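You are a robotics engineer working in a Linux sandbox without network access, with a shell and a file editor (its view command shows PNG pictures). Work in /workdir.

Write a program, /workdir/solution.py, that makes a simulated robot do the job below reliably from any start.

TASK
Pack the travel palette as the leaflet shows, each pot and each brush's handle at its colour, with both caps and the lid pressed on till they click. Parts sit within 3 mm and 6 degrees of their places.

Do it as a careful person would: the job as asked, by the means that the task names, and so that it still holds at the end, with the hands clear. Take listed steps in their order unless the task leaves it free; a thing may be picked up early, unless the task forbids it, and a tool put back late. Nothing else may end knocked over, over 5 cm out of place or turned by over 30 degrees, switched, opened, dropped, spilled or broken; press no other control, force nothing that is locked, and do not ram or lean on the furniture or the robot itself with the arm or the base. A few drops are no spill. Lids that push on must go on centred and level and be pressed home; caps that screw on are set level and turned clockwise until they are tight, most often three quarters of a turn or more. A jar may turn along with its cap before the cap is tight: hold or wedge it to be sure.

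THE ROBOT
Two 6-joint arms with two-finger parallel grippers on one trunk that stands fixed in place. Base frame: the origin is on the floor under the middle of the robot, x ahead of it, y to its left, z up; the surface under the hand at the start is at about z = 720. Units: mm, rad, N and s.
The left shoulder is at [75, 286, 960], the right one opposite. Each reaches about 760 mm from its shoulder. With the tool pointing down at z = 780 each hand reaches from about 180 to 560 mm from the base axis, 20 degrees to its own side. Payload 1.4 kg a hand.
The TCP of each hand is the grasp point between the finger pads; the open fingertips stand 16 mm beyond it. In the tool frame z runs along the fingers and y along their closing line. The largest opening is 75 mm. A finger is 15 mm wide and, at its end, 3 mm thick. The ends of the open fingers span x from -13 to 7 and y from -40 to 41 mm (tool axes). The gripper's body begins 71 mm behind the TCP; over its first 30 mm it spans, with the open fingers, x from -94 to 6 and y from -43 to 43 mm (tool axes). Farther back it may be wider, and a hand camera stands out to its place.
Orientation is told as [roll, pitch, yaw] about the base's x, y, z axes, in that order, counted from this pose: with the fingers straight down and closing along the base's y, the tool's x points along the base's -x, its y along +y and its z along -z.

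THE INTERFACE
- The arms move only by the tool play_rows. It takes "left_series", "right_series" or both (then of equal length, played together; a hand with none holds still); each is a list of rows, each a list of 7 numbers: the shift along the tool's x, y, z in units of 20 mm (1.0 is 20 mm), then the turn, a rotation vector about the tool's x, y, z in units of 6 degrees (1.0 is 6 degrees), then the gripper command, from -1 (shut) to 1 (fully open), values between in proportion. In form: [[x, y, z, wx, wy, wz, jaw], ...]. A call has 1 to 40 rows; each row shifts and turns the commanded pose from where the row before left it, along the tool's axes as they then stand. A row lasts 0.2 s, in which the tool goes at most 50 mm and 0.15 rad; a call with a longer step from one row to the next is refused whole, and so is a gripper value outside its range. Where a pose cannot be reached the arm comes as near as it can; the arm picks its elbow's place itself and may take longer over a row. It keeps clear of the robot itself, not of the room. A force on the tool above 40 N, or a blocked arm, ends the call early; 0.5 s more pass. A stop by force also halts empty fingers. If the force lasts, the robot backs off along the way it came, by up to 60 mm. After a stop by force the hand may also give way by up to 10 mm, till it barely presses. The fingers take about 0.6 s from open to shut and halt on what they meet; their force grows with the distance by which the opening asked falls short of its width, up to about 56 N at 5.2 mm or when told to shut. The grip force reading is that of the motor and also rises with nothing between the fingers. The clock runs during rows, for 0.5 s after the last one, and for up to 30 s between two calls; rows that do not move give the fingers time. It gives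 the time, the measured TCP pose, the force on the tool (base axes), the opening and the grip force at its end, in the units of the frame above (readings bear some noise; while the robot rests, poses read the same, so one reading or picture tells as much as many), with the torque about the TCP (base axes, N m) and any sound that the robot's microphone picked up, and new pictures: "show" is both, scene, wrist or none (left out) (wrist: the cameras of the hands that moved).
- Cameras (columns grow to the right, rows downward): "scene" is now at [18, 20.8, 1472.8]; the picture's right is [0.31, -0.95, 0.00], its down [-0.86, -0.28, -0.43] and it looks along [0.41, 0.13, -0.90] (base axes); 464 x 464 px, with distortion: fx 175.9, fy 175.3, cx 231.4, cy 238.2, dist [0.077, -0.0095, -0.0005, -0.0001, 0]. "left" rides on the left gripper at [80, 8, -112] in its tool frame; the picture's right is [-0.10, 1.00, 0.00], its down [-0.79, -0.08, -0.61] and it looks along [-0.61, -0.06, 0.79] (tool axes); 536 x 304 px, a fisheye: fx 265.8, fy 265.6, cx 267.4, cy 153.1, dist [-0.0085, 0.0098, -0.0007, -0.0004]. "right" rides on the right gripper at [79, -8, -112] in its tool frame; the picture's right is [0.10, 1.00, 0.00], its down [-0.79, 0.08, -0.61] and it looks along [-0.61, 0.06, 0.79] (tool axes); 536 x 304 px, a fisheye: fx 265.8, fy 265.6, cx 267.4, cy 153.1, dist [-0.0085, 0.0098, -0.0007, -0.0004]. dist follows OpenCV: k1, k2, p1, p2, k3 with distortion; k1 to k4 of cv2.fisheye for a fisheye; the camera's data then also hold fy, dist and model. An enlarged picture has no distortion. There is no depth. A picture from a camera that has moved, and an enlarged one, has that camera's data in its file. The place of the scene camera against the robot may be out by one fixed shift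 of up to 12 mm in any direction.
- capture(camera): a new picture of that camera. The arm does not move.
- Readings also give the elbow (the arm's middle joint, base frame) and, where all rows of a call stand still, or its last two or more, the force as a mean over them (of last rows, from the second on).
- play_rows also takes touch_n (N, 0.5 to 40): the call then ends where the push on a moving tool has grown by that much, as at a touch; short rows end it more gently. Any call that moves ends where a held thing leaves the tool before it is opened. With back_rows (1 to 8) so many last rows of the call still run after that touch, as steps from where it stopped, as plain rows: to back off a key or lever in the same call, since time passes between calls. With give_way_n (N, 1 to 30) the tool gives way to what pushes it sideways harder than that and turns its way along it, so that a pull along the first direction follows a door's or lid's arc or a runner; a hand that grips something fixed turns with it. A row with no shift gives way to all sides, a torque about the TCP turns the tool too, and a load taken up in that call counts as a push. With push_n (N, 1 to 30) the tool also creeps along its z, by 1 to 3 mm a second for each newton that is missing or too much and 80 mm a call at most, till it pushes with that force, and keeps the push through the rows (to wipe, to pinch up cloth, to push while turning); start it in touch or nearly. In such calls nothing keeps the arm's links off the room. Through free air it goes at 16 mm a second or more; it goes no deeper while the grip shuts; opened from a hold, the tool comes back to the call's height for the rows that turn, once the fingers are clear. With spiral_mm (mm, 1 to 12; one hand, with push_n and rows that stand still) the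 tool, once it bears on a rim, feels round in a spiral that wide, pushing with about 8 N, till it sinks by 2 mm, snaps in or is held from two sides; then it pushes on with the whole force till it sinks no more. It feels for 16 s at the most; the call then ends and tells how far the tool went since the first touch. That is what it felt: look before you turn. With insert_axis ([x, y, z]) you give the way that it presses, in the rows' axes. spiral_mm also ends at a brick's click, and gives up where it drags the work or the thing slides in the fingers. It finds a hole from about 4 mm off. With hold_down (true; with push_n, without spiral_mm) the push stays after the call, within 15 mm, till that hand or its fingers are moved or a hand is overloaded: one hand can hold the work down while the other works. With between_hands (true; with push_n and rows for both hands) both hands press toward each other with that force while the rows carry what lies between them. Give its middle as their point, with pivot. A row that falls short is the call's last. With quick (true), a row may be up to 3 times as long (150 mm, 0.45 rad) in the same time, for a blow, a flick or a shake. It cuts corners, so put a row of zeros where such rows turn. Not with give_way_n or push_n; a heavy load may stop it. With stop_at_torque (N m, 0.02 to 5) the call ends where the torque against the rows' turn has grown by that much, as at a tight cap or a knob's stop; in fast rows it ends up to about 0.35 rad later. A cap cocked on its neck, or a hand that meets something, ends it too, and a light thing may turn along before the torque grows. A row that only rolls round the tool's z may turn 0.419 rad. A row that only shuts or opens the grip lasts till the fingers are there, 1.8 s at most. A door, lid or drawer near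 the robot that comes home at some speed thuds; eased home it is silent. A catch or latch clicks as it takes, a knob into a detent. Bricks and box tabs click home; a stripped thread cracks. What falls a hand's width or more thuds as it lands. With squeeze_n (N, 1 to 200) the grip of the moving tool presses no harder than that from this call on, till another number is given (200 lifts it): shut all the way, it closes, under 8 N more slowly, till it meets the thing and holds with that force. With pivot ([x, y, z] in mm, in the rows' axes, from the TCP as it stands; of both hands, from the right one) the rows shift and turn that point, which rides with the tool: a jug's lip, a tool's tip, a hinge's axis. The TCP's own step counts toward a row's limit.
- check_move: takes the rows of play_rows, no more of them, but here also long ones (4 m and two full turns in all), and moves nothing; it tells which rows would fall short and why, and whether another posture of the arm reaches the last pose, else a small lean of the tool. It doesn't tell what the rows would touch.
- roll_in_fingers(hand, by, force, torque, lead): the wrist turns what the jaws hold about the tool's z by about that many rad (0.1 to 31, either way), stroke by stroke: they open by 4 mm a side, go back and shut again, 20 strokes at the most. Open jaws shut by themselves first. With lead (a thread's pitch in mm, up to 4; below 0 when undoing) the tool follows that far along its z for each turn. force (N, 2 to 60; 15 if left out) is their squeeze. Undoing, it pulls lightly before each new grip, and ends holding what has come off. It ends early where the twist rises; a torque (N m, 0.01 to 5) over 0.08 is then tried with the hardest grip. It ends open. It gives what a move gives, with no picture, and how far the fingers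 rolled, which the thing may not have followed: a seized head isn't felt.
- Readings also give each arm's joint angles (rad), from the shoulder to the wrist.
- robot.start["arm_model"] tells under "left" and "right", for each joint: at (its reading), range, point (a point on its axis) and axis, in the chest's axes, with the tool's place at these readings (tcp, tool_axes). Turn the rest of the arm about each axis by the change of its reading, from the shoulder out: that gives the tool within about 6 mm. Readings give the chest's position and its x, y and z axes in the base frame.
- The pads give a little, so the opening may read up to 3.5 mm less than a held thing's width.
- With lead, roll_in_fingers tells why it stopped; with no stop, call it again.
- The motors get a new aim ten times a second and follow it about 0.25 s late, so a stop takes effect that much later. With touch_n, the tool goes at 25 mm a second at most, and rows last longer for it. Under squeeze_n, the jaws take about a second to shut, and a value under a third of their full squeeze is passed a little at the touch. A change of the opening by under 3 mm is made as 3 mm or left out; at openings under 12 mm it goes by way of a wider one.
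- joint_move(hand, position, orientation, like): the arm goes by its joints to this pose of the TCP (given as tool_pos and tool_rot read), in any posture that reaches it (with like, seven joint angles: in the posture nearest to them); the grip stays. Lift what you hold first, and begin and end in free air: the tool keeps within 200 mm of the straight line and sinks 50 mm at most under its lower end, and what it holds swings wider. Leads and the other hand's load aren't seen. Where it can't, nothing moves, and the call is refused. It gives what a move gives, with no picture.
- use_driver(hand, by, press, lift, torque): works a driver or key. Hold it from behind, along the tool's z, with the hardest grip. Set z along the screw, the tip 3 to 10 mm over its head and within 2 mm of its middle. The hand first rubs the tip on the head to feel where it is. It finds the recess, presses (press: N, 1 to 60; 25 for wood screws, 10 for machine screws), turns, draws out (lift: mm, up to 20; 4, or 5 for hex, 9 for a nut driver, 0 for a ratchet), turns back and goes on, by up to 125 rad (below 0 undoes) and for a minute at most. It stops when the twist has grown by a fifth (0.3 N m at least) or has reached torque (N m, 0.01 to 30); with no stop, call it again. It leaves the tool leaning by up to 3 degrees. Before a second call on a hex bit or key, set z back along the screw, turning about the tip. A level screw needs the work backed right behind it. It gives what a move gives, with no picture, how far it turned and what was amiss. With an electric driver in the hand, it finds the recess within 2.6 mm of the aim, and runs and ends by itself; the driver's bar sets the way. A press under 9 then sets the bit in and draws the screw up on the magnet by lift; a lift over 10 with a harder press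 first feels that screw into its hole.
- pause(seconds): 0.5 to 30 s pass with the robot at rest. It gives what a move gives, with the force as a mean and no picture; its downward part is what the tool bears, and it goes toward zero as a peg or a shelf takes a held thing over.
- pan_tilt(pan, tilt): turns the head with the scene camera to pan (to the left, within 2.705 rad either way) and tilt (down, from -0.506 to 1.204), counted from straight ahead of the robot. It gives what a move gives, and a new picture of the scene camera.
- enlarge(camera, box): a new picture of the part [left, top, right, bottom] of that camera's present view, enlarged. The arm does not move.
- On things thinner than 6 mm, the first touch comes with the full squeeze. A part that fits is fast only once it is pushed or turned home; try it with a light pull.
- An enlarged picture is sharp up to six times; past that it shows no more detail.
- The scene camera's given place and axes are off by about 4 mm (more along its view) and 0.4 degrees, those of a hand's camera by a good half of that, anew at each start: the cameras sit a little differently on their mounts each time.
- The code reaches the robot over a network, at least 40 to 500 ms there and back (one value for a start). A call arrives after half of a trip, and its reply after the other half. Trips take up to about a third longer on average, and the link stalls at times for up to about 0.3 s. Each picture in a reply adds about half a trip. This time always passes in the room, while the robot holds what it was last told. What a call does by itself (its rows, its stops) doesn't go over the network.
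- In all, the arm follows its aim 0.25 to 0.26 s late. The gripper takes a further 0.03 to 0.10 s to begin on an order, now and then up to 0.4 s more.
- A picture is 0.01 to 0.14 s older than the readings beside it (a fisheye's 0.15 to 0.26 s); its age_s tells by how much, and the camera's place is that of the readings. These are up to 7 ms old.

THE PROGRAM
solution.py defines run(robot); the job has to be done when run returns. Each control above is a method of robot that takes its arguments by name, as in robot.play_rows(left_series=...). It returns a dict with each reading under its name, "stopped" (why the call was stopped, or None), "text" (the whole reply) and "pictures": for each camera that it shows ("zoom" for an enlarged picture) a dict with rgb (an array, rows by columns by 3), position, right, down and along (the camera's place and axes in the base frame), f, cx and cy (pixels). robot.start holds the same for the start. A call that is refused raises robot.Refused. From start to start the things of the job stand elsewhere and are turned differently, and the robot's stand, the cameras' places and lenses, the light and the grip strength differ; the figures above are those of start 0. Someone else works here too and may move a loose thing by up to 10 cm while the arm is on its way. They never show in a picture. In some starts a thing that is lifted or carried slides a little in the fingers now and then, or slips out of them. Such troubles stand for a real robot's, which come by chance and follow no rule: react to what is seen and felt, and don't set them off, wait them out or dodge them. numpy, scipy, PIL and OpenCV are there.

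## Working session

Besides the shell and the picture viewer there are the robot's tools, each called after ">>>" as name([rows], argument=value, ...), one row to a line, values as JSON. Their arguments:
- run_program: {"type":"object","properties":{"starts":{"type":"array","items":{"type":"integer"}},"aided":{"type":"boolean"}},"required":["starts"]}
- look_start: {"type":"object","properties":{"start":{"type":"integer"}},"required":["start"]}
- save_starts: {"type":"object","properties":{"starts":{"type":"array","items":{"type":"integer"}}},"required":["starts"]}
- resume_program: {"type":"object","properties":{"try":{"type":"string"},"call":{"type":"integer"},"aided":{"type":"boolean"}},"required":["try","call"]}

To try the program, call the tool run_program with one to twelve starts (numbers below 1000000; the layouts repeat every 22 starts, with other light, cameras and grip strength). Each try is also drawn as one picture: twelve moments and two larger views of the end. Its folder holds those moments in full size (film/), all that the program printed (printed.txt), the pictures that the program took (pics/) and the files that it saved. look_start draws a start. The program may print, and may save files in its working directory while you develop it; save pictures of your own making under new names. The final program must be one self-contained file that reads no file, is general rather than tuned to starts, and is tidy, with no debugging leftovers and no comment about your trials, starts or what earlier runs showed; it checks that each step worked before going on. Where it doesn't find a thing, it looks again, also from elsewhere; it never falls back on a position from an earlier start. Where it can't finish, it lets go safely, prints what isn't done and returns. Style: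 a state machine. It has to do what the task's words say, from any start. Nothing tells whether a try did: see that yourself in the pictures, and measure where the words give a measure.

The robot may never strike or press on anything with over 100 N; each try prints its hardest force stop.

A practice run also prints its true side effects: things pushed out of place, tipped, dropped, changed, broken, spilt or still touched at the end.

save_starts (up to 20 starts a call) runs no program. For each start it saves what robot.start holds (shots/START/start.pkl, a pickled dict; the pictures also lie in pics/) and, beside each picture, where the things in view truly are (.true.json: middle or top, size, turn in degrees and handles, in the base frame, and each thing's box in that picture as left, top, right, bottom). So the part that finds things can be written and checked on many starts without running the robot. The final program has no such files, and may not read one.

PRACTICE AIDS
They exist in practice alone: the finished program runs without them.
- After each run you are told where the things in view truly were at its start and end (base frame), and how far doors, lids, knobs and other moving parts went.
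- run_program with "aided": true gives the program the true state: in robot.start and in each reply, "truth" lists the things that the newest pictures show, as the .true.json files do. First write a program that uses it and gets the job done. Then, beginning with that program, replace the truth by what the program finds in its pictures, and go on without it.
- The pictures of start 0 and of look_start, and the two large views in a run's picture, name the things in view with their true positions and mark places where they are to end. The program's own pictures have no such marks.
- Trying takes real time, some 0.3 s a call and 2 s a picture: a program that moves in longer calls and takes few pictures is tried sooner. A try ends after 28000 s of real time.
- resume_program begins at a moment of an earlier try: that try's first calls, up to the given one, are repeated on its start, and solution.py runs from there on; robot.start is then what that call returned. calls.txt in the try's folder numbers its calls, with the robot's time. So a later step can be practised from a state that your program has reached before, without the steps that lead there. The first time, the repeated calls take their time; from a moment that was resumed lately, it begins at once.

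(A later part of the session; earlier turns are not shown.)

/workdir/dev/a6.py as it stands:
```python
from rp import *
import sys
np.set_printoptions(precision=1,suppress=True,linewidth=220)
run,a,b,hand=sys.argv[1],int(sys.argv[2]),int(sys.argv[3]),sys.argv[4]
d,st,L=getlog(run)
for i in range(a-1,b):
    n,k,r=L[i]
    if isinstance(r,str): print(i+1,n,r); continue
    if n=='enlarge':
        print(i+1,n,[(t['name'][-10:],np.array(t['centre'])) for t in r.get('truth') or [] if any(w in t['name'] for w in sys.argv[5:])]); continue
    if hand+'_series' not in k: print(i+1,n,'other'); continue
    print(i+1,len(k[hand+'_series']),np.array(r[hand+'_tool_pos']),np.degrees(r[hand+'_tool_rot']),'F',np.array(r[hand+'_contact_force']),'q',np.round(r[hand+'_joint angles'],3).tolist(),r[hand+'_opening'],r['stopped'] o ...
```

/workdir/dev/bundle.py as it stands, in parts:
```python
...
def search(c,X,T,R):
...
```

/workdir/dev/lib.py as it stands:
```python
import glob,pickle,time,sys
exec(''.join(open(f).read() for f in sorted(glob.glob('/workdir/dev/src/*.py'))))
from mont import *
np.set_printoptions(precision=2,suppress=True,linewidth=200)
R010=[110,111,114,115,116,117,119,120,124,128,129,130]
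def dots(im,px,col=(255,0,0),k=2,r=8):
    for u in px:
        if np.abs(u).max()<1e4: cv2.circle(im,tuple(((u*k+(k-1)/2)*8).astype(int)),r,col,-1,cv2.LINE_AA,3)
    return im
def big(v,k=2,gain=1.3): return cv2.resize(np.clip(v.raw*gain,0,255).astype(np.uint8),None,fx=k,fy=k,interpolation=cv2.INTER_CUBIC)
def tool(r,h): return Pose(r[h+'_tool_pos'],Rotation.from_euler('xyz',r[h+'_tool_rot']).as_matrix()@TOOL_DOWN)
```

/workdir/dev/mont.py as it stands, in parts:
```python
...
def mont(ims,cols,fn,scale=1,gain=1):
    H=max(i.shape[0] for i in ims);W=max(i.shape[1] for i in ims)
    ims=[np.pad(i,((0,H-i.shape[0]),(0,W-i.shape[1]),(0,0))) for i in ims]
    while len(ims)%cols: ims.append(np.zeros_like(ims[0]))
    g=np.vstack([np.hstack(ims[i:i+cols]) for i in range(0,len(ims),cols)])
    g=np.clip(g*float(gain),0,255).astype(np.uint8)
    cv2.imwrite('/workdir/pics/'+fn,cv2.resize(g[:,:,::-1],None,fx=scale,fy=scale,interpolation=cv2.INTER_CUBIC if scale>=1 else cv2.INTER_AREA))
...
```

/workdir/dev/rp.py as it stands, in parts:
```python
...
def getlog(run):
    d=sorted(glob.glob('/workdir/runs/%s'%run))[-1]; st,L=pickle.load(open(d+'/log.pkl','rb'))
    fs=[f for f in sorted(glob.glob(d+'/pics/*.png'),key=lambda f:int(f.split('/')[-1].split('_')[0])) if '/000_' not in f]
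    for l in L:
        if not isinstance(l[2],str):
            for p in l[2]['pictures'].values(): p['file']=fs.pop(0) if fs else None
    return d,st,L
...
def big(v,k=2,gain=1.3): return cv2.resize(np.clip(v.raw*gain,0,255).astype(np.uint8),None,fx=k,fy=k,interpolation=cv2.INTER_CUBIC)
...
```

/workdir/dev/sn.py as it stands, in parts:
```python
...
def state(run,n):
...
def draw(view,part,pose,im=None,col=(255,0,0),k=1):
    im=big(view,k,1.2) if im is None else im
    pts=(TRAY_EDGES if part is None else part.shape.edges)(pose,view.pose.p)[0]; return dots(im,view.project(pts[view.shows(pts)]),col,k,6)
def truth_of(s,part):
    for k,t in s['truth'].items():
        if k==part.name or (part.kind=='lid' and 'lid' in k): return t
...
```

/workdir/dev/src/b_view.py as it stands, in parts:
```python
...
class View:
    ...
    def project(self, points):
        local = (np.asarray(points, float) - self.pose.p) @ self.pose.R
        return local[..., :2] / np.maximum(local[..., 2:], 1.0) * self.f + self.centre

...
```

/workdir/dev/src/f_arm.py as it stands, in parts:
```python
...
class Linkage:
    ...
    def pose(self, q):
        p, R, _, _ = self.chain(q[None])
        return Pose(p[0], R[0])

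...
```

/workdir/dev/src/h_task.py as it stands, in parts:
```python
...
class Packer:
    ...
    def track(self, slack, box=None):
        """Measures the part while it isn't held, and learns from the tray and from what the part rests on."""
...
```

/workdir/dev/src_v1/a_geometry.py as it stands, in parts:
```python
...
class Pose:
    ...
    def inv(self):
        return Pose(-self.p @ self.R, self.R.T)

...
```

View /workdir/pics/m.png

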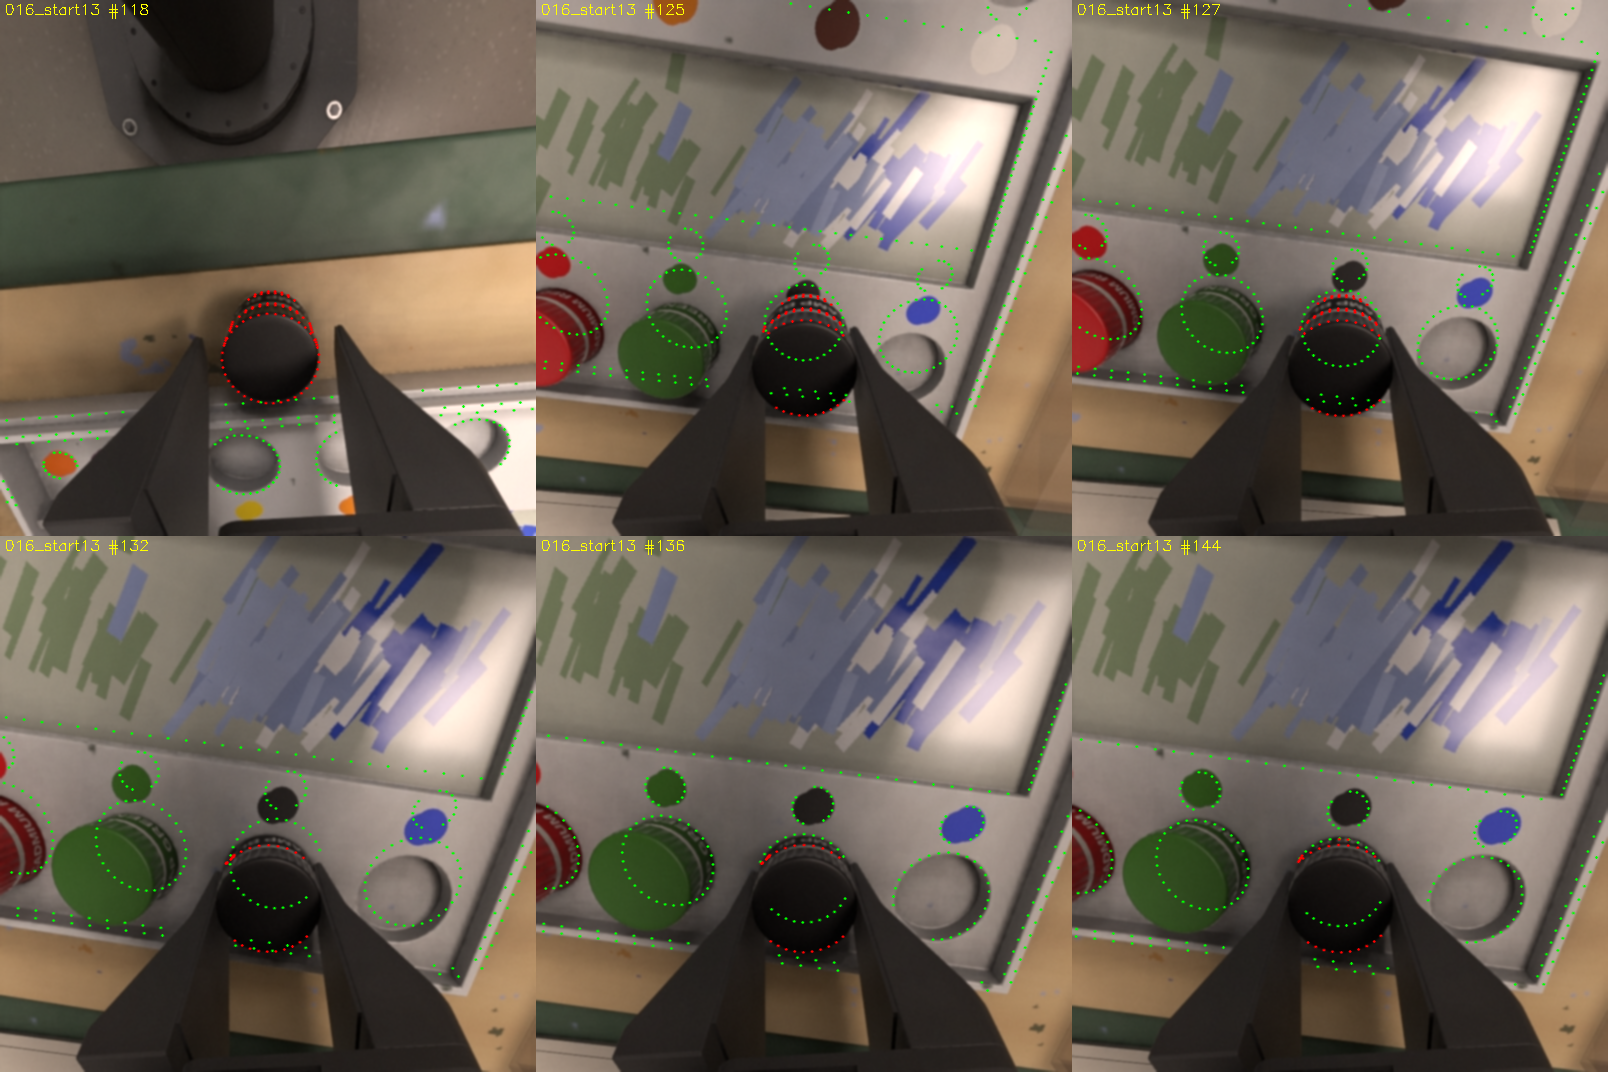

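```bash
cd /workdir/dev; python a6.py 016_start20 396 456 left "blue" | cut -c1-200; python sn.py 016_start20 398 403 409 426 433 447; python - <<'E'
from rp import *
d,st,L=getlog('016_start20')
print([t for t in L[402][2]['truth'] if 'cap' in t['name'] or 'tray' in t['name']])
print(st['arm_model']['left']['range'])
E
```

```text
396 2 [191.9 -65.9 752.2] [-1.  24.3  2.1] F [ 0.8 -1.5  1.1] q [0.981, 0.998, 0.0, 1.426, 0.935, 1.203, 0.981] 34.2 
397 30 [438.4 399.7 806.3] [  2.8  24.7 -44.5] F [-1.   0.7  0.3] q [-0.038, 0.974, 0.0, 1.237, 1.199, 1.915, -0.778] 34.2 
398 enlarge [('t blue pot', array([440., 401., 749.])), ('ue pot cap', array([439., 402., 793.]))]
399 3 [439.5 398.5 794.4] [  2.7  24.7 -44.7] F [0.  0.7 0.1] q [-0.035, 1.0, 0.0, 1.239, 1.173, 1.913, -0.778] 34.2 
400 3 [438.1 399.2 791.2] [  2.4  25.  -44.6] F [-0.3 -0.1  2.8] q [-0.038, 1.009, 0.0, 1.236, 1.175, 1.915, -0.777] 34.2 
401 2 [438.3 398.5 791. ] [  2.6  25.1 -44.4] F [-0.6 -0.3  2.8] q [-0.035, 1.011, 0.0, 1.236, 1.175, 1.916, -0.771] 34.2 
402 2 [435.7 400.5 790. ] [  2.8  25.9 -44.5] F [1.7 0.3 2. ] q [-0.035, 1.012, 0.0, 1.246, 1.171, 1.929, -0.771] 34.2 
403 enlarge [('t blue pot', array([439., 403., 751.])), ('ue pot cap', array([436., 404., 778.]))]
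404 2 [435.8 398.9 785.4] [  2.2  25.6 -45. ] F [0.4 1.9 1.8] q [-0.035, 1.019, 0.0, 1.246, 1.162, 1.92, -0.778] 34.2 
405 2 [436.9 398.9 785.6] [  2.8  25.2 -44.6] F [0.9 1.  0. ] q [-0.035, 1.014, 0.0, 1.255, 1.15, 1.92, -0.773] 34.2 
406 2 [438.1 397.7 787.2] [  2.9  24.8 -44.6] F [ 0.4  0.8 -0.9] q [-0.031, 1.009, 0.0, 1.251, 1.152, 1.916, -0.775] 34.2 
407 enlarge [('t blue pot', array([441., 401., 751.])), ('ue pot cap', array([438., 402., 774.]))]
408 2 [439.1 396.9 788.5] [  2.7  24.7 -44.6] F [-0.7  0.6  0.6] q [-0.031, 1.009, 0.0, 1.244, 1.159, 1.913, -0.775] 34.2 
409 enlarge [('t blue pot', array([441., 401., 751.])), ('ue pot cap', array([439., 401., 775.]))]
410 2 [438.2 397.5 786.1] [  2.9  24.8 -44.6] F [-0.5  1.8  0.7] q [-0.033, 1.011, 0.0, 1.255, 1.147, 1.916, -0.775] 34.2 
411 2 [437.6 398.8 783.4] [  2.8  25.  -44.4] F [-2.1  0.2  0.8] q [-0.035, 1.019, 0.0, 1.25, 1.148, 1.918, -0.773] 34.2 
412 2 [437.6 398.8 782.8] [  2.8  25.1 -44.4] F [-1.1 -0.1  3.1] q [-0.035, 1.021, 0.0, 1.25, 1.147, 1.918, -0.773] 34.2 
413 2 [437.6 398.9 782.6] [  2.8  25.1 -44.4] F [-2.2  0.5  3.4] q [-0.035, 1.021, 0.0, 1.251, 1.145, 1.92, -0.773] 34.2 
414 2 [436.5 400.1 784.4] [  2.7  25.5 -44.5] F [-0.1  0.1 -0.3] q [-0.037, 1.019, 0.0, 1.25, 1.154, 1.923, -0.773] 34.2 
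415 2 [436.3 400.9 784.7] [  2.7  25.5 -44.4] F [ 0.9 -0.1 -1.1] q [-0.038, 1.019, 0.0, 1.25, 1.154, 1.923, -0.775] 34.2 
416 5 [436.3 400.3 805.9] [  2.4  25.7 -44.6] F [ 1.3  0.3 -0.1] q [-0.037, 0.984, 0.0, 1.227, 1.216, 1.923, -0.773] 34.2 
417 enlarge [('t blue pot', array([440., 401., 749.])), ('ue pot cap', array([436., 404., 792.]))]
418 3 [438.4 397.7 794.9] [  3.   24.4 -44.5] F [ 0.2  1.4 -0.1] q [-0.033, 0.988, 0.0, 1.255, 1.162, 1.913, -0.777] 34.2 
419 3 [439.7 397.2 791.8] [  2.7  24.2 -44.5] F [-1.4  0.3  2.1] q [-0.035, 1.0, 0.0, 1.244, 1.162, 1.906, -0.777] 34.2 
420 2 [439.3 397.7 791.5] [  2.7  24.4 -44.5] F [-0.1  0.4  2.7] q [-0.035, 1.0, 0.0, 1.244, 1.162, 1.909, -0.777] 34.2 
421 2 [437.3 398.9 791. ] [  2.8  25.1 -44.6] F [0.3 0.  2.7] q [-0.035, 1.002, 0.0, 1.253, 1.162, 1.92, -0.777] 34.2 
422 enlarge [('t blue pot', array([439., 403., 751.])), ('ue pot cap', array([437., 403., 778.]))]
423 2 [437.6 397.9 790.6] [  2.7  25.1 -44.6] F [-2.  -0.2  4.1] q [-0.033, 1.005, 0.0, 1.248, 1.166, 1.918, -0.773] 34.2 
424 2 [436.8 398.7 790.4] [  2.6  25.7 -44.8] F [-1.9  0.   2.7] q [-0.033, 1.012, 0.0, 1.241, 1.175, 1.923, -0.773] 34.2 
425 2 [436.5 399.2 790.8] [  2.5  25.6 -44.9] F [1.3 0.5 3. ] q [-0.035, 1.007, 0.0, 1.246, 1.171, 1.923, -0.777] 34.2 
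426 enlarge [('t blue pot', array([438., 403., 751.])), ('ue pot cap', array([437., 403., 778.]))]
427 2 [435.8 399.4 790.7] [  2.8  25.4 -44.8] F [ 0.  -0.3  1.6] q [-0.033, 0.998, 0.0, 1.262, 1.159, 1.925, -0.777] 34.2 
428 2 [436.4 400.  790.1] [  2.8  25.7 -44.5] F [-2.2 -0.2  3.8] q [-0.035, 1.012, 0.0, 1.243, 1.173, 1.927, -0.771] 34.2 
429 2 [435.9 399.8 790.4] [  2.8  25.6 -44.5] F [1.4 0.2 1.8] q [-0.035, 1.009, 0.0, 1.248, 1.169, 1.925, -0.771] 34.2 
430 enlarge [('t blue pot', array([439., 402., 750.])), ('ue pot cap', array([436., 403., 778.]))]
431 2 [435.4 399.4 784.1] [  2.7  27.1 -44.8] F [-1.7  2.2  1.5] q [-0.028, 1.037, 0.0, 1.232, 1.176, 1.941, -0.764] 34.2 
432 3 [439.4 395.7 788.5] [  2.9  26.5 -44.2] F [-2.2  0.9  0. ] q [-0.023, 1.04, 0.0, 1.204, 1.197, 1.932, -0.752] 34.2 
433 enlarge [('t blue pot', array([441., 400., 752.])), ('ue pot cap', array([439., 400., 775.]))]
434 2 [439.3 395.9 787.1] [  2.9  26.7 -44.2] F [-0.3  0.6  1.2] q [-0.023, 1.044, 0.0, 1.203, 1.196, 1.934, -0.752] 34.2 
435 2 [438.2 397.1 784.8] [  2.9  27.1 -44.3] F [0.5 1.6 1.4] q [-0.023, 1.051, 0.0, 1.204, 1.194, 1.941, -0.752] 34.2 
436 2 [438.  398.1 782.2] [  3.1  27.5 -44.4] F [-0.8  1.   1. ] q [-0.024, 1.058, 0.0, 1.204, 1.19, 1.946, -0.752] 34.2 
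437 2 [438.1 398.1 781.9] [  3.2  27.5 -44.3] F [0.3 0.5 1.5] q [-0.024, 1.058, 0.0, 1.204, 1.189, 1.948, -0.752] 34.2 
438 2 [439.2 399.8 786.2] [  3.2  27.7 -44.3] F [-1.7  0.9  0.7] q [-0.026, 1.058, 0.0, 1.19, 1.204, 1.951, -0.754] 34.2 
439 2 [439.9 400.2 787.3] [  3.   27.7 -44.7] F [-0.8  1.1 -0.8] q [-0.026, 1.056, 0.0, 1.187, 1.208, 1.951, -0.759] 34.2 
440 2 [440.7 400.1 789.3] [  3.   27.7 -44.7] F [-1.7 -0.3 -0.1] q [-0.026, 1.056, 0.0, 1.178, 1.218, 1.951, -0.759] 34.2 
441 5 [439.8 400.  807.5] [  2.8  27.9 -44.9] F [0.1 0.6 0.4] q [-0.026, 1.026, 0.0, 1.164, 1.269, 1.951, -0.759] 34.2 
442 enlarge [('t blue pot', array([441., 402., 749.])), ('ue pot cap', array([440., 403., 794.]))]
443 3 [440.5 397.2 796.9] [  2.9  26.3 -44.4] F [ 1.7 -0.2  0.1] q [-0.026, 1.025, 0.0, 1.196, 1.216, 1.932, -0.759] 34.2 
444 3 [440.1 397.5 791.6] [  3.   26.3 -44.3] F [-1.5  0.  -0.1] q [-0.026, 1.031, 0.0, 1.203, 1.201, 1.932, -0.759] 34.2 
445 2 [440.1 398.4 790.9] [  2.6  26.5 -44.5] F [-1.9  0.2  0.7] q [-0.03, 1.04, 0.0, 1.192, 1.21, 1.932, -0.763] 34.2 
446 2 [440.1 397.9 790.7] [  2.7  26.6 -44.4] F [-2.   0.8  1.4] q [-0.028, 1.04, 0.0, 1.192, 1.21, 1.934, -0.759] 34.2 
447 enlarge [('t blue pot', array([441., 402., 749.])), ('ue pot cap', array([441., 401., 778.]))]
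448 2 [440.3 397.8 790.3] [  2.8  26.7 -44.5] F [-2.1  0.1  2.6] q [-0.028, 1.042, 0.0, 1.192, 1.21, 1.936, -0.759] 34.2 
449 2 [439.5 399.  789.7] [  2.9  27.3 -44.5] F [-1.8  0.5  3.4] q [-0.028, 1.047, 0.0, 1.189, 1.211, 1.944, -0.757] 34.2 
450 2 [438.6 400.3 788.9] [  3.   27.8 -44.6] F [-2.5 -0.9  3.9] q [-0.028, 1.052, 0.0, 1.189, 1.211, 1.953, -0.757] 34.2 
451 3 [439.6 399.6 790.9] [  3.   27.9 -44.6] F [-1.6  1.2  0.4] q [-0.026, 1.051, 0.0, 1.183, 1.22, 1.953, -0.757] 34.2 
452 2 [441.  399.8 792.7] [  3.2  27.7 -44.6] F [-1.5  0.4 -0.5] q [-0.026, 1.051, 0.0, 1.175, 1.227, 1.953, -0.757] 34.2 
453 2 [442.  399.8 794.3] [  3.2  27.7 -44.6] F [-0.6 -0.2 -0.9] q [-0.026, 1.051, 0.0, 1.168, 1.232, 1.953, -0.757] 34.2 
454 5 [441.5 399.5 815.3] [  3.1  27.9 -44.7] F [-1.7  0.6 -0.3] q [-0.024, 1.014, 0.0, 1.15, 1.288, 1.955, -0.757] 34.2 
455 enlarge [('t blue pot', array([441., 402., 749.])), ('ue pot cap', array([441., 404., 802.]))]
456 5 [437.9 398.1 797.3] [  2.8  26.4 -44.4] F [ 4.1  0.1 -1.8] q [-0.03, 1.014, 0.0, 1.213, 1.21, 1.932, -0.761] 34.2 
[{'name': 'blue pot cap', 'centre': [436.0, 404.0, 778.0], 'size': [35.0, 35.0, 12.0], 'yaw': -106.0, 'tilt': 24, 'foot_top_z': [762.0, 793.0]}, {'name': 'white pot cap', 'centre': [289.0, 402.0, 764.0], 'size': [35.0, 35.0, 12.0], 'yaw': -102.0, 'tilt': 0, 'foot_top_z': [758.0, 770.0]}, {'name': 'palette tray', 'centre': [365.0, 280.0, 742.0], 'size': [318.0, 223.0, 26.0], 'yaw': -90.0, 'tilt': 0, 'foot_top_z': [729.0, 755.0]}]
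[[-2.58309, 3.01942], [-1.53589, 2.05949], [0.0, 0.0], [0.03491, 3.05433], [-1.53589, 1.53589], [0.03491, 3.10669], [-2.05949, 2.05949]]
```

View /workdir/pics/m.png

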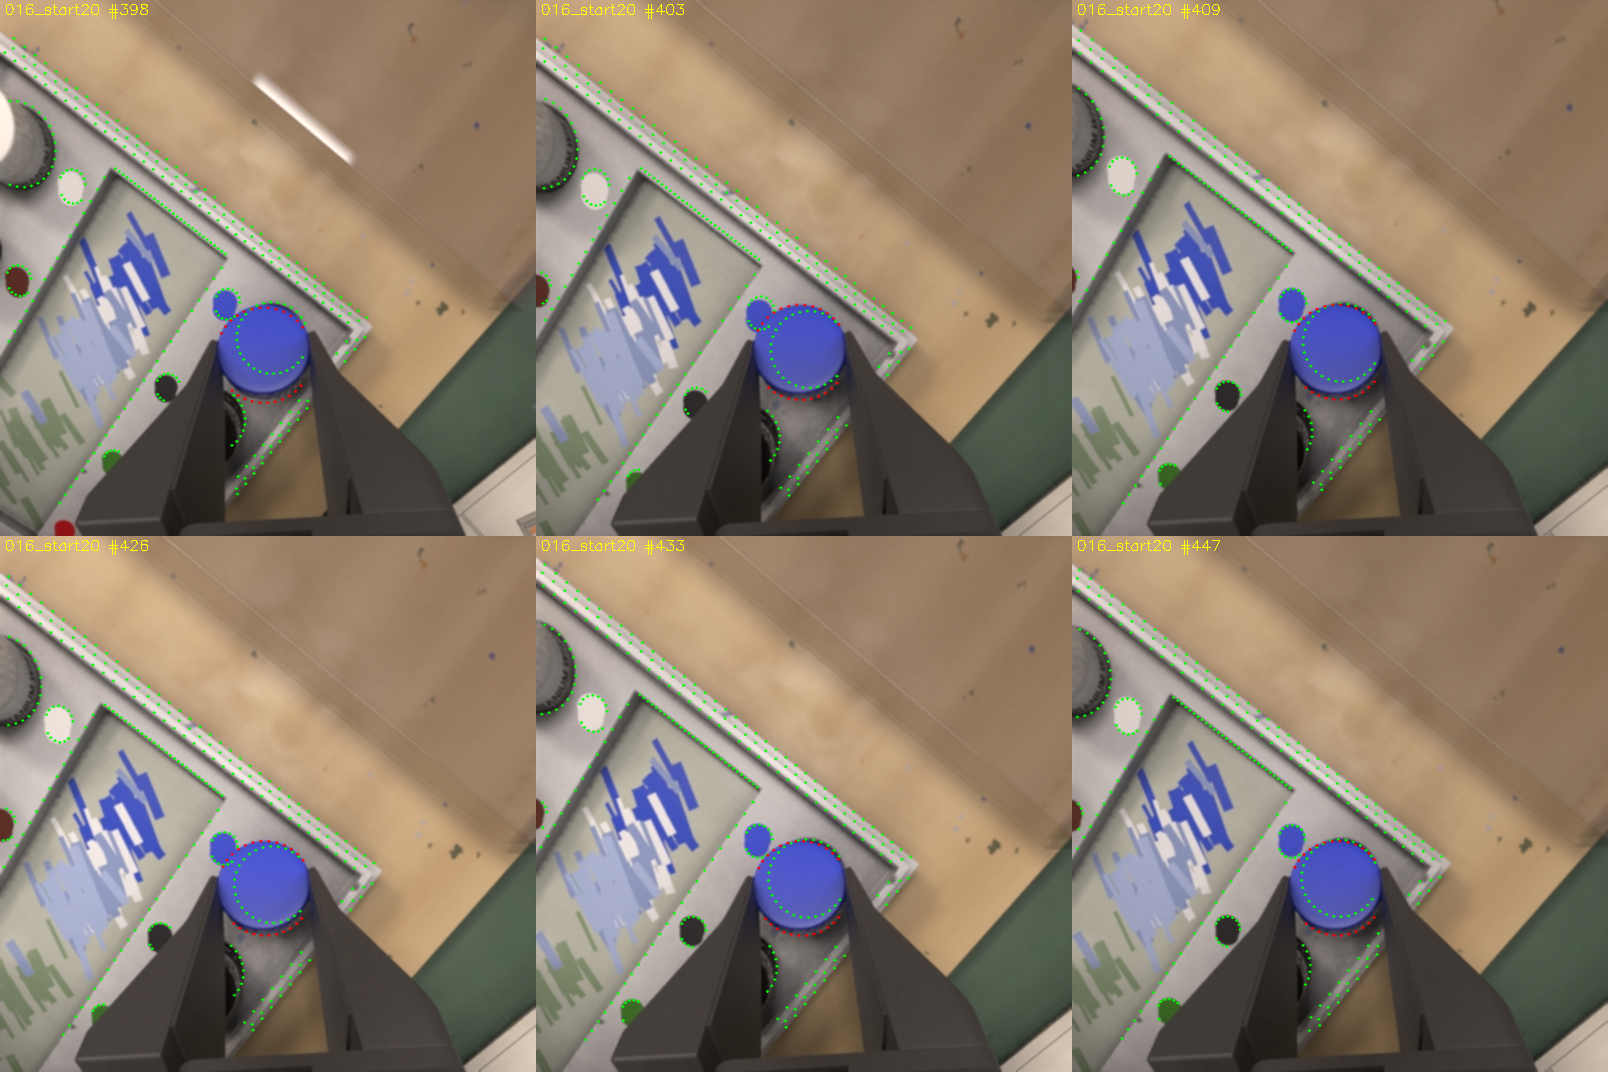

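```bash
cd /workdir/dev; cat > e23.py <<'E'
from sn import *
run=sys.argv[1]; ims=[]
for n in map(int,sys.argv[2:]):
    P,arm,v,s=state(run,n); part=P.part; t=truth_of(s,part); b=part.pose
    print(n,'prior',b.p,'axis',b.axis,'truth',t['centre'],t.get('tilt'),'board',P.board.inv(b.p))
    arm.look=lambda box:v
    P.track(22 if 'approach' in s['where'] else 6); print('   post',part.pose.p,part.pose.axis)
    c=v.project(part.pose.p).astype(int); k=4; r=65
    for im in (big(v,k,1.3),draw(v,part,part.pose,k=k)):
        im=cv2.copyMakeBorder(im,r*k,r*k,r*k,r*k,0); ims.append(lab(im[c[1]*k:(c[1]+2*r)*k,c[0]*k:(c[0]+2*r)*k].copy(),str(n)))
ims=ims[0::2]+ims[1::2]
mont(ims,len(ims)//2,'m.png',scale=0.75)
E
OMP_NUM_THREADS=1 python e23.py 016_start20 384 387 390 559
```

```text
384 prior [192.34 -57.92 740.64] axis [ 0.32 -0.11  0.94] truth [195.0, -60.0, 733.0] 27 board [-171.91 -338.87   11.64]
   post [194.67 -63.81 731.37] [-0.02 -0.01  1.  ]
387 prior [194.67 -63.81 731.37] axis [-0.02 -0.01  1.  ] truth [195.0, -60.0, 733.0] 27 board [-169.57 -344.74    2.37]
   post [194.29 -59.06 737.71] [-0.03  0.02  1.  ]
390 prior [194.29 -59.06 737.71] axis [-0.03  0.02  1.  ] truth [195.0, -60.0, 733.0] 27 board [-169.96 -340.      8.71]
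   post [194.24 -58.7  736.59] [-0.02 -0.    1.  ]
559 prior [194.82 -60.41 734.33] axis [-0.46 -0.01  0.89] truth [195.0, -60.0, 733.0] 27 board [-169.42 -341.35    5.33]
   post [194.41 -63.52 733.96] [-0.21 -0.28  0.94]
```

View /workdir/pics/m.png

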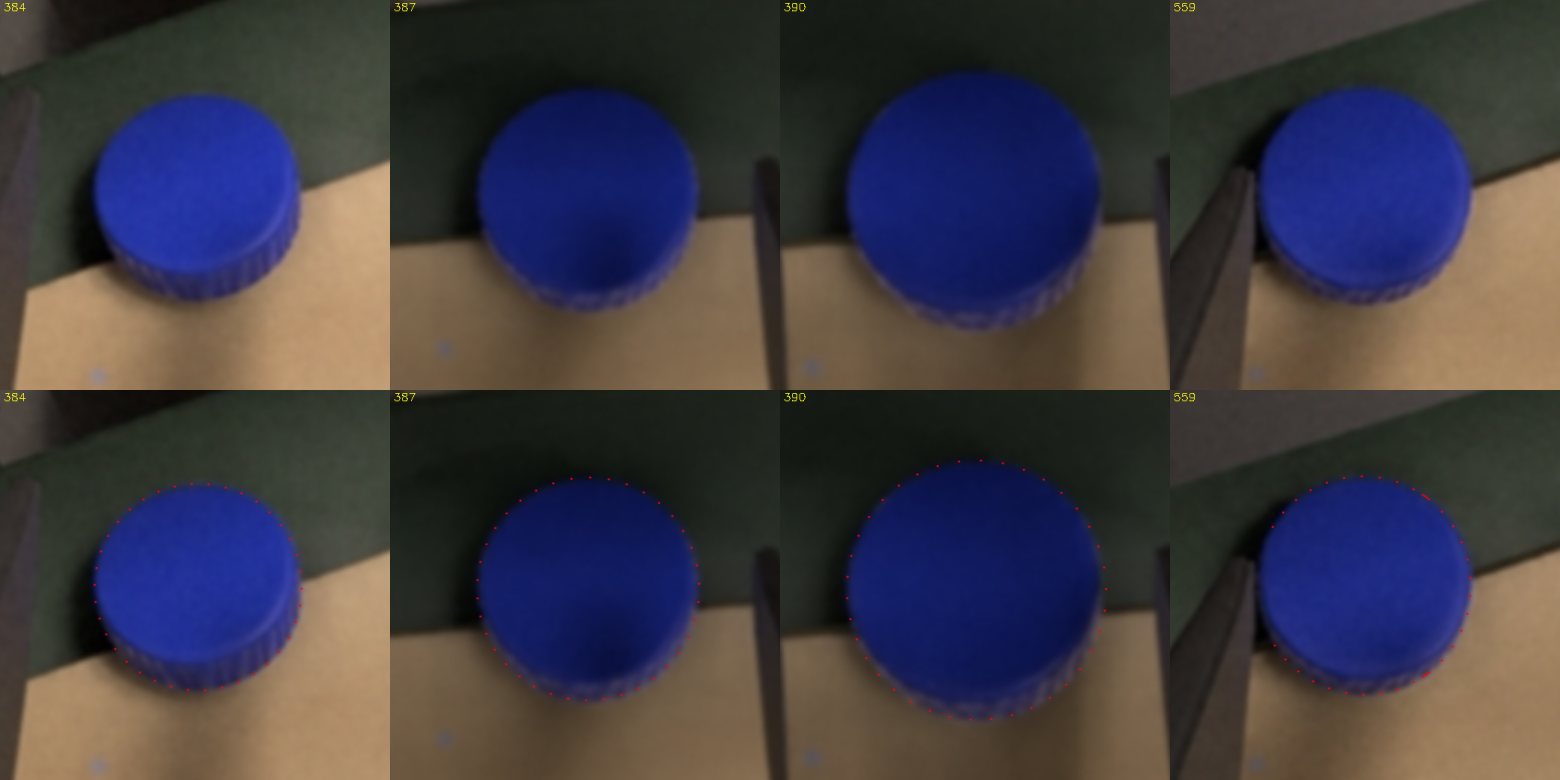

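```bash
cd /workdir; for s in 1 4 5 11 13 20; do echo == $s; python - <<E
import re,numpy as np
last=None;name=''
for l in open('runs/016_start$s/debug.txt'):
    if 'PLAN' in l: name=l.split('PLAN')[1][:40].strip()
    if 'Trouble' in l: print('   ',l.strip())
    if 'grasp open' in l: last=np.array(re.search(r'\[(.*?)\]',l).group(1).split(),float)
    if 'inspect' in l:
        h=np.array(re.search(r'held \[(.*?)\]',l).group(1).split(),float)
        if np.abs(h-last)[:3].max()>1.8 or np.abs(h-last)[3:].max()>2.5: print(l.split()[0],name,np.round(h-last,1))
        last=h
E
done
```

```text
== 1
#483 short flat brush right 0/0>0/0 final [ 1.9  0.1  1.3  0.   3.  -0. ]
== 4
== 5
    Trouble in carry: the part slipped out of the right hand
    Trouble in carry: the part slipped out of the right hand
#395 white pot cap right -12/-20>180/-19 fin [0.2 0.2 0.  0.  2.9 0. ]
== 11
#379 short flat brush left 0/0>0/0 final [ 0.8 -0.1  0.   0.   2.6 -0. ]
#440 fan blender brush left 0/0>0/0 final [ 2.5  0.  -1.1  0.   6.5 -0. ]
#525 lid left 0/0>-89/0 final [ 1.   0.6 -2.3  0.   2.5  0. ]
#557 lid left -90/0>-89/5 final [-5.9  0.7  2.   0.   1.5  0. ]
#566 lid left -90/0>-89/5 final [0.2 0.  2.1 0.  3.8 0. ]
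#589 lid left -90/0>-89/5 final [0.5 0.  2.2 0.  4.2 0. ]
== 13
#127 lamp black pot left 0/-9>12/-10 final [ 2.2  0.2 -4.3  0.1 -9.1  0.1]
#140 lamp black pot left 0/-9>12/-10 final [ 1.5  0.1 -1.   0.1  2.7  0. ]
    Trouble in lift_again: the cobalt blue pot doesn't go into its place
    Trouble in grasp: the fingers met something by the blue pot cap
#786 blue pot cap left -167/15>-12/14 final [ 1.5  0.  -2.   0.  -0.6 -0.1]
#791 blue pot cap left -167/15>-12/14 final [-1.2 -0.1  2.5  0.1  0.3  0. ]
    Trouble in grasp: the short flat brush isn't between the fingers
== 20
#191 raw sienna pot right -4/20>89/20 [305.3 [-2.6 -0.3 -1.3 -0.1 -1.  -0.3]
#492 blue pot cap left 0/-23>-48/-25 final [ 1.5 -0.2 -3.5  0.  -1.3 -0.1]
    Trouble in lift_again: the blue pot cap doesn't go into its place
    Trouble in grasp: the blue pot cap isn't between the fingers
```

```bash
cd /workdir; grep -n -B8 -A6 "slipped" runs/016_start5/debug.txt | cut -c1-160; grep -c . runs/013_start*/debug.txt; grep -h "inspect" runs/013_start0/debug.txt | head -5; grep -l slipped runs/01*/debug.txt
```

```text
31-  #97 lower from [-0.4 -1.7] to [-0.7 -1.8 -0.   0.3 -0.3] gap 8.7 F 6.1
32-  #102 track A1 s0.83 c0.56 [-0.8  2.4  0. ] z746.4 tilt90
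33-#102 150s PLAN lamp black pot right 89/-24>96/49 [278.2   3.9 750.7]
34-  #104 track A0 s0.91 c0.65 [-0.9  0.7 -0. ] z746.4 tilt90
35-  #107 track A0 s0.90 c0.59 [-0.  -0.5 -0. ] z746.4 tilt90
36-  #109 lower from [0. 0.] to [-0.3 -0.3 -0.1  0.1 -0. ] gap 0.5 F 1.2
37-  #110 grasp open 34.0 [ 0.5 -0.  -1.1  0.1 -0.1  0. ]
38-   #111 {'stopped': 'stopped in row 9 (right hand): the held thing left the tool; the commanded pose is now the measured one'}
39:Trouble in carry: the part slipped out of the right hand
40-#117 SURVEY tray [417.2  73.9 729. ] lost [] packed 2
41-#117 178s PLAN lamp black pot right 93/34>108/-39 [278.2 -46.1 750.7]
42-  #119 track A1 s0.96 c0.11 [0.5 0.1 0. ] z746.6 tilt90
43-  #122 track A1 s0.88 c0.25 [-0.4  0.  -0. ] z746.6 tilt90
44-  #125 lower from [0. 0.] to [ 1.8  0.4  0.1 -0.5  0. ] gap -0.1 F 1.5
45-  #126 grasp open 33.8 [-0.5 -0.   0.6  0.1 -0.2 -0.1]
46-   #127 {'stopped': 'stopped in row 8 (right hand): the held thing left the tool; the commanded pose is now the measured one'}
47:Trouble in carry: the part slipped out of the right hand
48-#133 SURVEY tray [417.2  73.9 729. ] lost [] packed 2
49-#133 216s PLAN lamp black pot left -84/14>0/14 final
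50-#142 235s PLAN lamp black pot left 36/0>0/0 final
51-  #144 track A0 s0.79 c0.74 [-1.2  1.3  0. ] z747.3 tilt0
52-  #147 track A0 s0.90 c0.67 [ 0.1 -0.2 -0. ] z747.3 tilt0
53-  #151 lower from [0. 0.] to [-0.6  1.3  0.5  0.2  0. ] gap 0.5 F -0.6
runs/013_start0/debug.txt:130
runs/013_start1/debug.txt:81
runs/013_start10/debug.txt:82
runs/013_start13/debug.txt:88
runs/013_start19/debug.txt:40
runs/013_start20/debug.txt:65
runs/013_start4/debug.txt:77
runs/013_start5/debug.txt:36
runs/013_start7/debug.txt:32
runs/013_start8/debug.txt:123
  #32 inspect False held [ 1.3 -0.1  5.   0.2  0.2  0.1] to go [ -1.3  -2.  -28.3   0.3   0.2   0.4]
  #35 inspect False held [ 1.3 -0.1  5.   0.3  0.3  0.1] to go [-0.6  0.  -9.6 -0.   0.2 -0.2]
  #70 inspect True held [-1.2 -0.  -0.6 -0.1 -0.2  0.1] to go [  5.    0.8 -31.7   0.3  -0.5   0.3]
  #74 inspect True held [-1.2 -0.1 -0.6  0.1 -0.3  0.1] to go [  1.6  -1.3 -10.5  -0.1  -0.2  -0.1]
  #102 inspect False held [ 1.4  0.   0.3 -0.2  0.3 -0.1] to go [ -1.8   0.2 -37.9  -0.1  -0.2  -0.1]
runs/016_start5/debug.txt
```

```bash
cd /workdir; awk '/PLAN short flat/{f=1} f' runs/016_start11/debug.txt | cut -c1-150; tail -32 runs/016_start5/debug.txt | cut -c1-150
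```

```text
#365 542s PLAN short flat brush left 0/0>0/0 final
  #367 track A0 s0.93 c0.31 [-7.8  0.5 -0. ] z749.2 tilt90
  #370 track A0 s0.96 c0.46 [ 3.3 -0.4 -0. ] z749.2 tilt90
  #376 lower from [0. 0.] to [ 1.9 -1.5 -0.1  0.   0.1] gap -0.3 F -1.1
  #377 grasp open 10.1 [-1.2 -0.  -0.8  0.  -0.1  0. ]
  #379 inspect 1 held [-0.4 -0.1 -0.8  0.   2.5 -0. ] to go [ -0.   -0.3 -32.6   0.3  -2.6   0.1] misfit 0.7
  #384 inspect 1 held [-0.5 -0.  -0.7  0.   2.5  0.1] to go [  1.    0.  -11.3  -0.   -0.3   0.3] misfit 1.2
  #391 lower from [1. 0.] to [-0.1  0.5  0.   0.   0.2] gap 1.2 F 4.8
  #396 track A1 s1.00 c0.30 [ 2.5 -0.6 -0. ] z748.0 tilt90
  #396 VERIFY short flat brush NOT [ 2.5 -0.6 -0.   0.  -0.3  0.1]
  #398 track A1 s0.97 c0.35 [-3.  -0.2  0.2] z748.2 tilt90
#398 SEEK short flat brush choose
#398 583s PLAN fan blender brush left 0/0>0/0 final
  #400 track A0 s0.89 c0.49 [-5.   0.5 -0. ] z749.2 tilt90
  #403 track A0 s0.86 c0.38 [ 0.5 -0.7 -0. ] z749.2 tilt90
  #406 lower from [0. 0.] to [ 0.1  0.6  0.1  0.1 -0. ] gap -0.3 F 0.3
  #407 grasp open 9.8 [-1.1 -0.  -1.8  0.2 -0.2  0. ]
  #409 inspect 1 held [-0.8 -0.2 -2.   0.2 -0.1 -0.1] to go [  1.   -1.4 -28.3   0.   -0.4  -0.1] misfit 1.8
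  #414 inspect 1 held [-0.7 -0.1 -1.9  0.2 -0.1 -0. ] to go [  0.3  -0.  -11.1  -0.1  -0.4   0.3] misfit 0.6
  #420 lower from [ 0.3 -0. ] to [-0.9  1.1  0.  -0.2 -0.2] gap 1.8 F 3.8
  #427 track A1 s0.98 c0.54 [ 4.2  0.8 -0. ] z748.0 tilt90
  #427 VERIFY fan blender brush NOT [ 4.2  0.8 -0.   0.  -0.5 -0. ]
#427 617s PLAN fan blender brush left 0/0>0/0 final
  #429 track A1 s0.98 c0.52 [0.7 0.  0. ] z748.0 tilt90
  #432 track A1 s0.97 c0.41 [ 2.7 -0.   0.2] z748.2 tilt90
  #437 lower from [0. 0.] to [ 0.4 -0.5  0.2  0.2  0. ] gap -0.9 F 0.1
  #438 grasp open 10.1 [ 0.2 -0.  -2.3 -0.1  0.1  0. ]
  #440 inspect 1 held [ 2.7  0.  -3.4 -0.1  6.6 -0. ] to go [  1.3  -2.5 -30.2   0.1  -6.8   0.1] misfit 3.8
  #443 inspect 1 held [ 2.6  0.  -3.2 -0.1  6.5  0.2] to go [  1.2  -0.3 -12.1   0.    0.1   0.2] misfit 1.4
  #447 inspect 1 held [ 2.5 -0.  -3.1 -0.1  6.5  0.2] to go [  0.4   0.2 -11.6   0.1   0.1   0.3] misfit 0.7
  #453 lower from [0.4 0.2] to [0.7 0.4 0.1 0.2 0.3] gap 1.4 F 5.9
  #460 track A1 s0.98 c0.50 [ 0.3  0.5 -0. ] z748.0 tilt89
  #460 VERIFY fan blender brush ok [ 0.3  0.5 -0.   0.  -0.7  0.7]
#460 654s PLAN sable brush left 0/0>0/0 final
  #462 track A0 s0.90 c0.65 [-0.8  0.1 -0. ] z749.2 tilt90
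  #465 track A0 s0.85 c0.62 [ 5.2 -0.7  0. ] z749.2 tilt90
  #469 lower from [0. 0.] to [-0.1 -0.  -0.  -0.  -0. ] gap 0.0 F 0.4
  #470 grasp open 10.1 [-0.5 -0.  -2.1  0.2 -0.2  0. ]
  #473 inspect 1 held [-0.1 -0.1 -2.2  0.2 -0.1 -0.3] to go [  0.9  -1.8 -30.1   0.   -0.3  -0.1] misfit 2.1
  #477 inspect 1 held [ 0.1 -0.1 -2.3  0.2 -0.1 -0.1] to go [ -0.3  -0.9 -12.9  -0.1  -0.2   0.1] misfit 1.1
  #485 lower from [-0.3 -0.9] to [-0.5 -0.9  0.   0.   0.2] gap 0.6 F 4.8
  #491 track A0 s1.00 c0.52 [-8.8  0.8  0.2] z748.2 tilt90
  #491 VERIFY sable brush NOT [-8.8  0.8  0.2  0.  -0.  -0.2]
  #493 track A1 s0.97 c0.58 [ 7.1 -0.7 -0.2] z748.0 tilt89
#493 SEEK sable brush choose
#498 SURVEY tray [358.8 237.5 729. ] lost [] packed 12
  #500 track A1 s0.98 c0.30 [-13.4   8.6  -6.3] z748.0 tilt88
#500 SEEK short flat brush choose
#500 711s PLAN lid left 0/0>-89/0 final
  #502 track A0 s1.00 c0.79 [-2.1 -2.5 -0. ] z769.0 tilt0
  #505 track A0 s0.98 c0.73 [ 0.8 -1.   0.2] z769.2 tilt2
  #509 lower from [0. 0.] to [-0.1 -0.1  0.1 -0.1  0. ] gap 0.3 F -0.2
  #510 grasp open 13.6 [-0.9 -0.  -0.3 -0.  -0.2  0. ]
  #512 inspect 1 held [ 0.1 -0.2 -1.1  0.   1.6 -0. ] to go [  0.2  -4.8 -26.9  -1.3  -0.8  -0.1] misfit 6.2
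  #517 inspect 1 held [ 0.2 -0.2 -1.2  0.   1.5 -0. ] to go [  1.   -1.6 -11.1  -0.3  -0.    0.2] misfit 2.8
  #521 inspect 1 held [ 0.2 -0.2 -1.4  0.   1.5 -0. ] to go [ -0.   -1.5 -13.6  -0.2  -0.1   0.2] misfit 2.0
  #525 inspect 1 held [ 1.2  0.4 -3.7  0.   4.   0. ] to go [ -0.3  -2.2 -14.9  -2.7   0.    0.2] misfit 5.0
  #529 inspect 1 held [ 1.2  0.5 -3.9  0.   4.1  0. ] to go [ -0.9  -3.6 -13.6  -1.4   0.2   0.1] misfit 5.1
  #537 lower from [-1.  -2.7] to [-1.4 -2.1 -1.   0.4 -0.2] gap 6.0 F 9.1
   #540 {'heard': 'snap'}
  #540 press True [-2.8 -0.7 -3.2 -0.5  1.  -0.1] F 21.2
  #546 track A1 s0.92 c0.80 [0.6 2.4 5.8] z792.2 tilt5
  #546 VERIFY lid NOT [ 0.6  2.4  5.8  4.5  1.6 -0.5]
#546 768s PLAN lid left -90/0>-89/5 final
  #548 track A1 s0.85 c0.78 [0.5 3.  2.8] z795.0 tilt0
  #551 track A1 s0.96 c0.69 [0.1 4.2 0.4] z795.4 tilt2
  #554 lower from [0. 0.] to [ 0.   0.1  0.1  0.2 -0.2] gap 0.4 F 0.4
  #555 grasp open 13.3 [ 0.1  0.   0.4 -0.  -0.1  0. ]
  #557 inspect 1 held [-5.8  0.7  2.4  0.   1.4  0. ] to go [-0.7 -2.7 -9.7 -0.7 -1.5 -0.2] misfit 3.9
  #562 inspect 1 held [-5.9  0.8  2.5  0.   1.5  0. ] to go [ 0.2 -3.4 -8.1 -0.3 -0.9 -0.2] misfit 4.3
  #566 inspect 1 held [-5.7  0.8  4.6  0.   5.3  0. ] to go [ 0.3 -2.1 -6.7 -4.1 -0.9 -0.2] misfit 6.8
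  #570 inspect 1 held [-5.9  0.8  4.4  0.   4.9  0. ] to go [ 0.4 -3.9 -7.1 -0.  -0.7 -0.2] misfit 4.6
  #574 inspect 1 held [-5.9  0.8  4.3  0.   4.8  0. ] to go [ 0.3 -3.3 -7.1 -0.1 -0.8 -0.2] misfit 4.0
  #579 lower from [ 4.4 -0.5] to [ 4.6  0.2 -0.2 -1.2  0.1] gap 7.7 F -3.4
  #584 inspect 0 held [-5.8  0.8  3.5  0.   4.4  0. ] to go [ 16.4  -2.5 -12.5   0.2  -4.    0.3] misfit 21.3
  #584 AGAIN lid
  #589 inspect 1 held [-5.3  0.8  5.7  0.   8.6  0. ] to go [ 0.1 -2.4 -6.3 -4.2 -1.  -0. ] misfit 7.2
  #593 inspect 1 held [-5.6  0.7  5.8  0.   8.3  0. ] to go [ 0.1 -3.6 -6.  -0.6 -0.7 -0. ] misfit 4.2
  #597 inspect 1 held [-5.7  0.7  6.1  0.   8.2  0. ] to go [ 0.4 -3.1 -6.2 -0.3 -0.6 -0.1] misfit 3.8
  #601 inspect 1 held [-5.9  0.7  6.4  0.   8.2  0. ] to go [ 0.4 -2.8 -6.  -0.4 -0.7 -0.1] misfit 3.6
  #607 lower from [ 4.7 -0.8] to [ 4.6 -0.2 -0.4 -1.3  0.2] gap 6.4 F -0.1
  #612 press False [-8.5 -1.3 -7.9 -1.3  2.5 -0.2] F 30.4
  #619 track A1 s0.92 c0.70 [-1.3  3.5  8.6] z795.0 tilt0
  #619 VERIFY lid NOT [-1.3  3.5  8.6 -0.  -0.   1. ]
#619 845s PLAN lid left -88/0>-89/0 final
  #621 track A1 s0.94 c0.69 [-0.2 -2.7 -4.3] z790.7 tilt3
The palette is packed.
END calls 623 time 855 cpu 62 packed 14
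  #547 VERIFY fan blender brush ok [-0.2  0.7 -0.  -0.  -0.3 -0.2]
#547 762s PLAN sable brush right 0/0>0/0 final
  #549 track A0 s0.90 c0.66 [-0.8  0.3 -0. ] z749.2 tilt90
  #552 track A0 s0.86 c0.62 [0.5 1.  0. ] z749.2 tilt90
  #555 lower from [0. 0.] to [ 0.3  0.1  0.  -0.1  0. ] gap -0.4 F 0.2
  #556 grasp open 9.8 [-1.5  0.  -2.6 -0.  -0.4 -0. ]
  #558 inspect 1 held [-0.8  0.1 -2.3 -0.  -0.2 -0.2] to go [  2.2   0.4 -27.4  -0.   -0.5  -0.2] misfit 2.4
  #563 inspect 1 held [-0.6  0.1 -2.4 -0.  -0.1 -0.1] to go [  0.    0.1 -12.6   0.1   0.2   0.2] misfit 0.3
  #571 lower from [0.  0.1] to [-1.1 -0.4  0.1  0.3  0.2] gap 1.4 F 4.3
  #577 track A1 s0.98 c0.55 [-4.8 -0.1  0.2] z748.2 tilt90
  #577 VERIFY sable brush NOT [-4.8 -0.1  0.2 -0.  -0.   0.1]
  #579 track A1 s0.88 c0.46 [ 6.7 -0.3 -0.2] z748.0 tilt91
#579 SEEK sable brush choose
  #581 track A1 s0.87 c0.44 [ 0.2 -0.1  0. ] z748.0 tilt90
#581 SEEK sable brush choose
#586 SURVEY tray [417.2  73.9 729. ] lost [] packed 13
#586 811s PLAN lid left 0/0>-90/0 final
  #588 track A0 s1.00 c0.78 [-3.2 -1.   0. ] z769.0 tilt0
  #591 track A0 s0.99 c0.74 [ 1.8 -0.3 -0. ] z769.0 tilt0
  #596 lower from [0. 0.] to [-0.8 -0.2 -0.1  0.5 -0. ] gap -0.2 F 0.8
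  #597 grasp open 13.7 [ 1.9 -0.  -1.4 -0.   0.5  0. ]
  #599 inspect 1 held [ 0.8  0.1 -0.9  0.   1.2 -0. ] to go [ -1.7   1.2 -23.6  -0.3  -0.7  -0.3] misfit 2.4
  #602 inspect 1 held [ 0.7  0.1 -0.7  0.   1.4 -0. ] to go [ -0.1   0.  -12.1  -0.    0.   -0. ] misfit 0.1
  #607 lower from [-0.1  0. ] to [ 0.1 -0.7 -0.3 -0.   0. ] gap 3.8 F 0.3
   #610 {'heard': 'snap'}
  #610 press True [-0.9 -0.8 -4.4 -0.3  0.7 -0. ] F 22.2
  #618 track A1 s0.97 c0.84 [ 0.2 -2.7  0. ] z786.4 tilt5
  #618 VERIFY lid NOT [ 0.2 -2.7  0.   5.2  0.3 -0.4]
#618 854s PLAN lid left -90/0>-90/5 final
  #620 track A1 s0.99 c0.78 [-0.2 -1.6  0. ] z786.4 tilt4
The palette is packed.
END calls 622 time 865 cpu 72 packed 14
```

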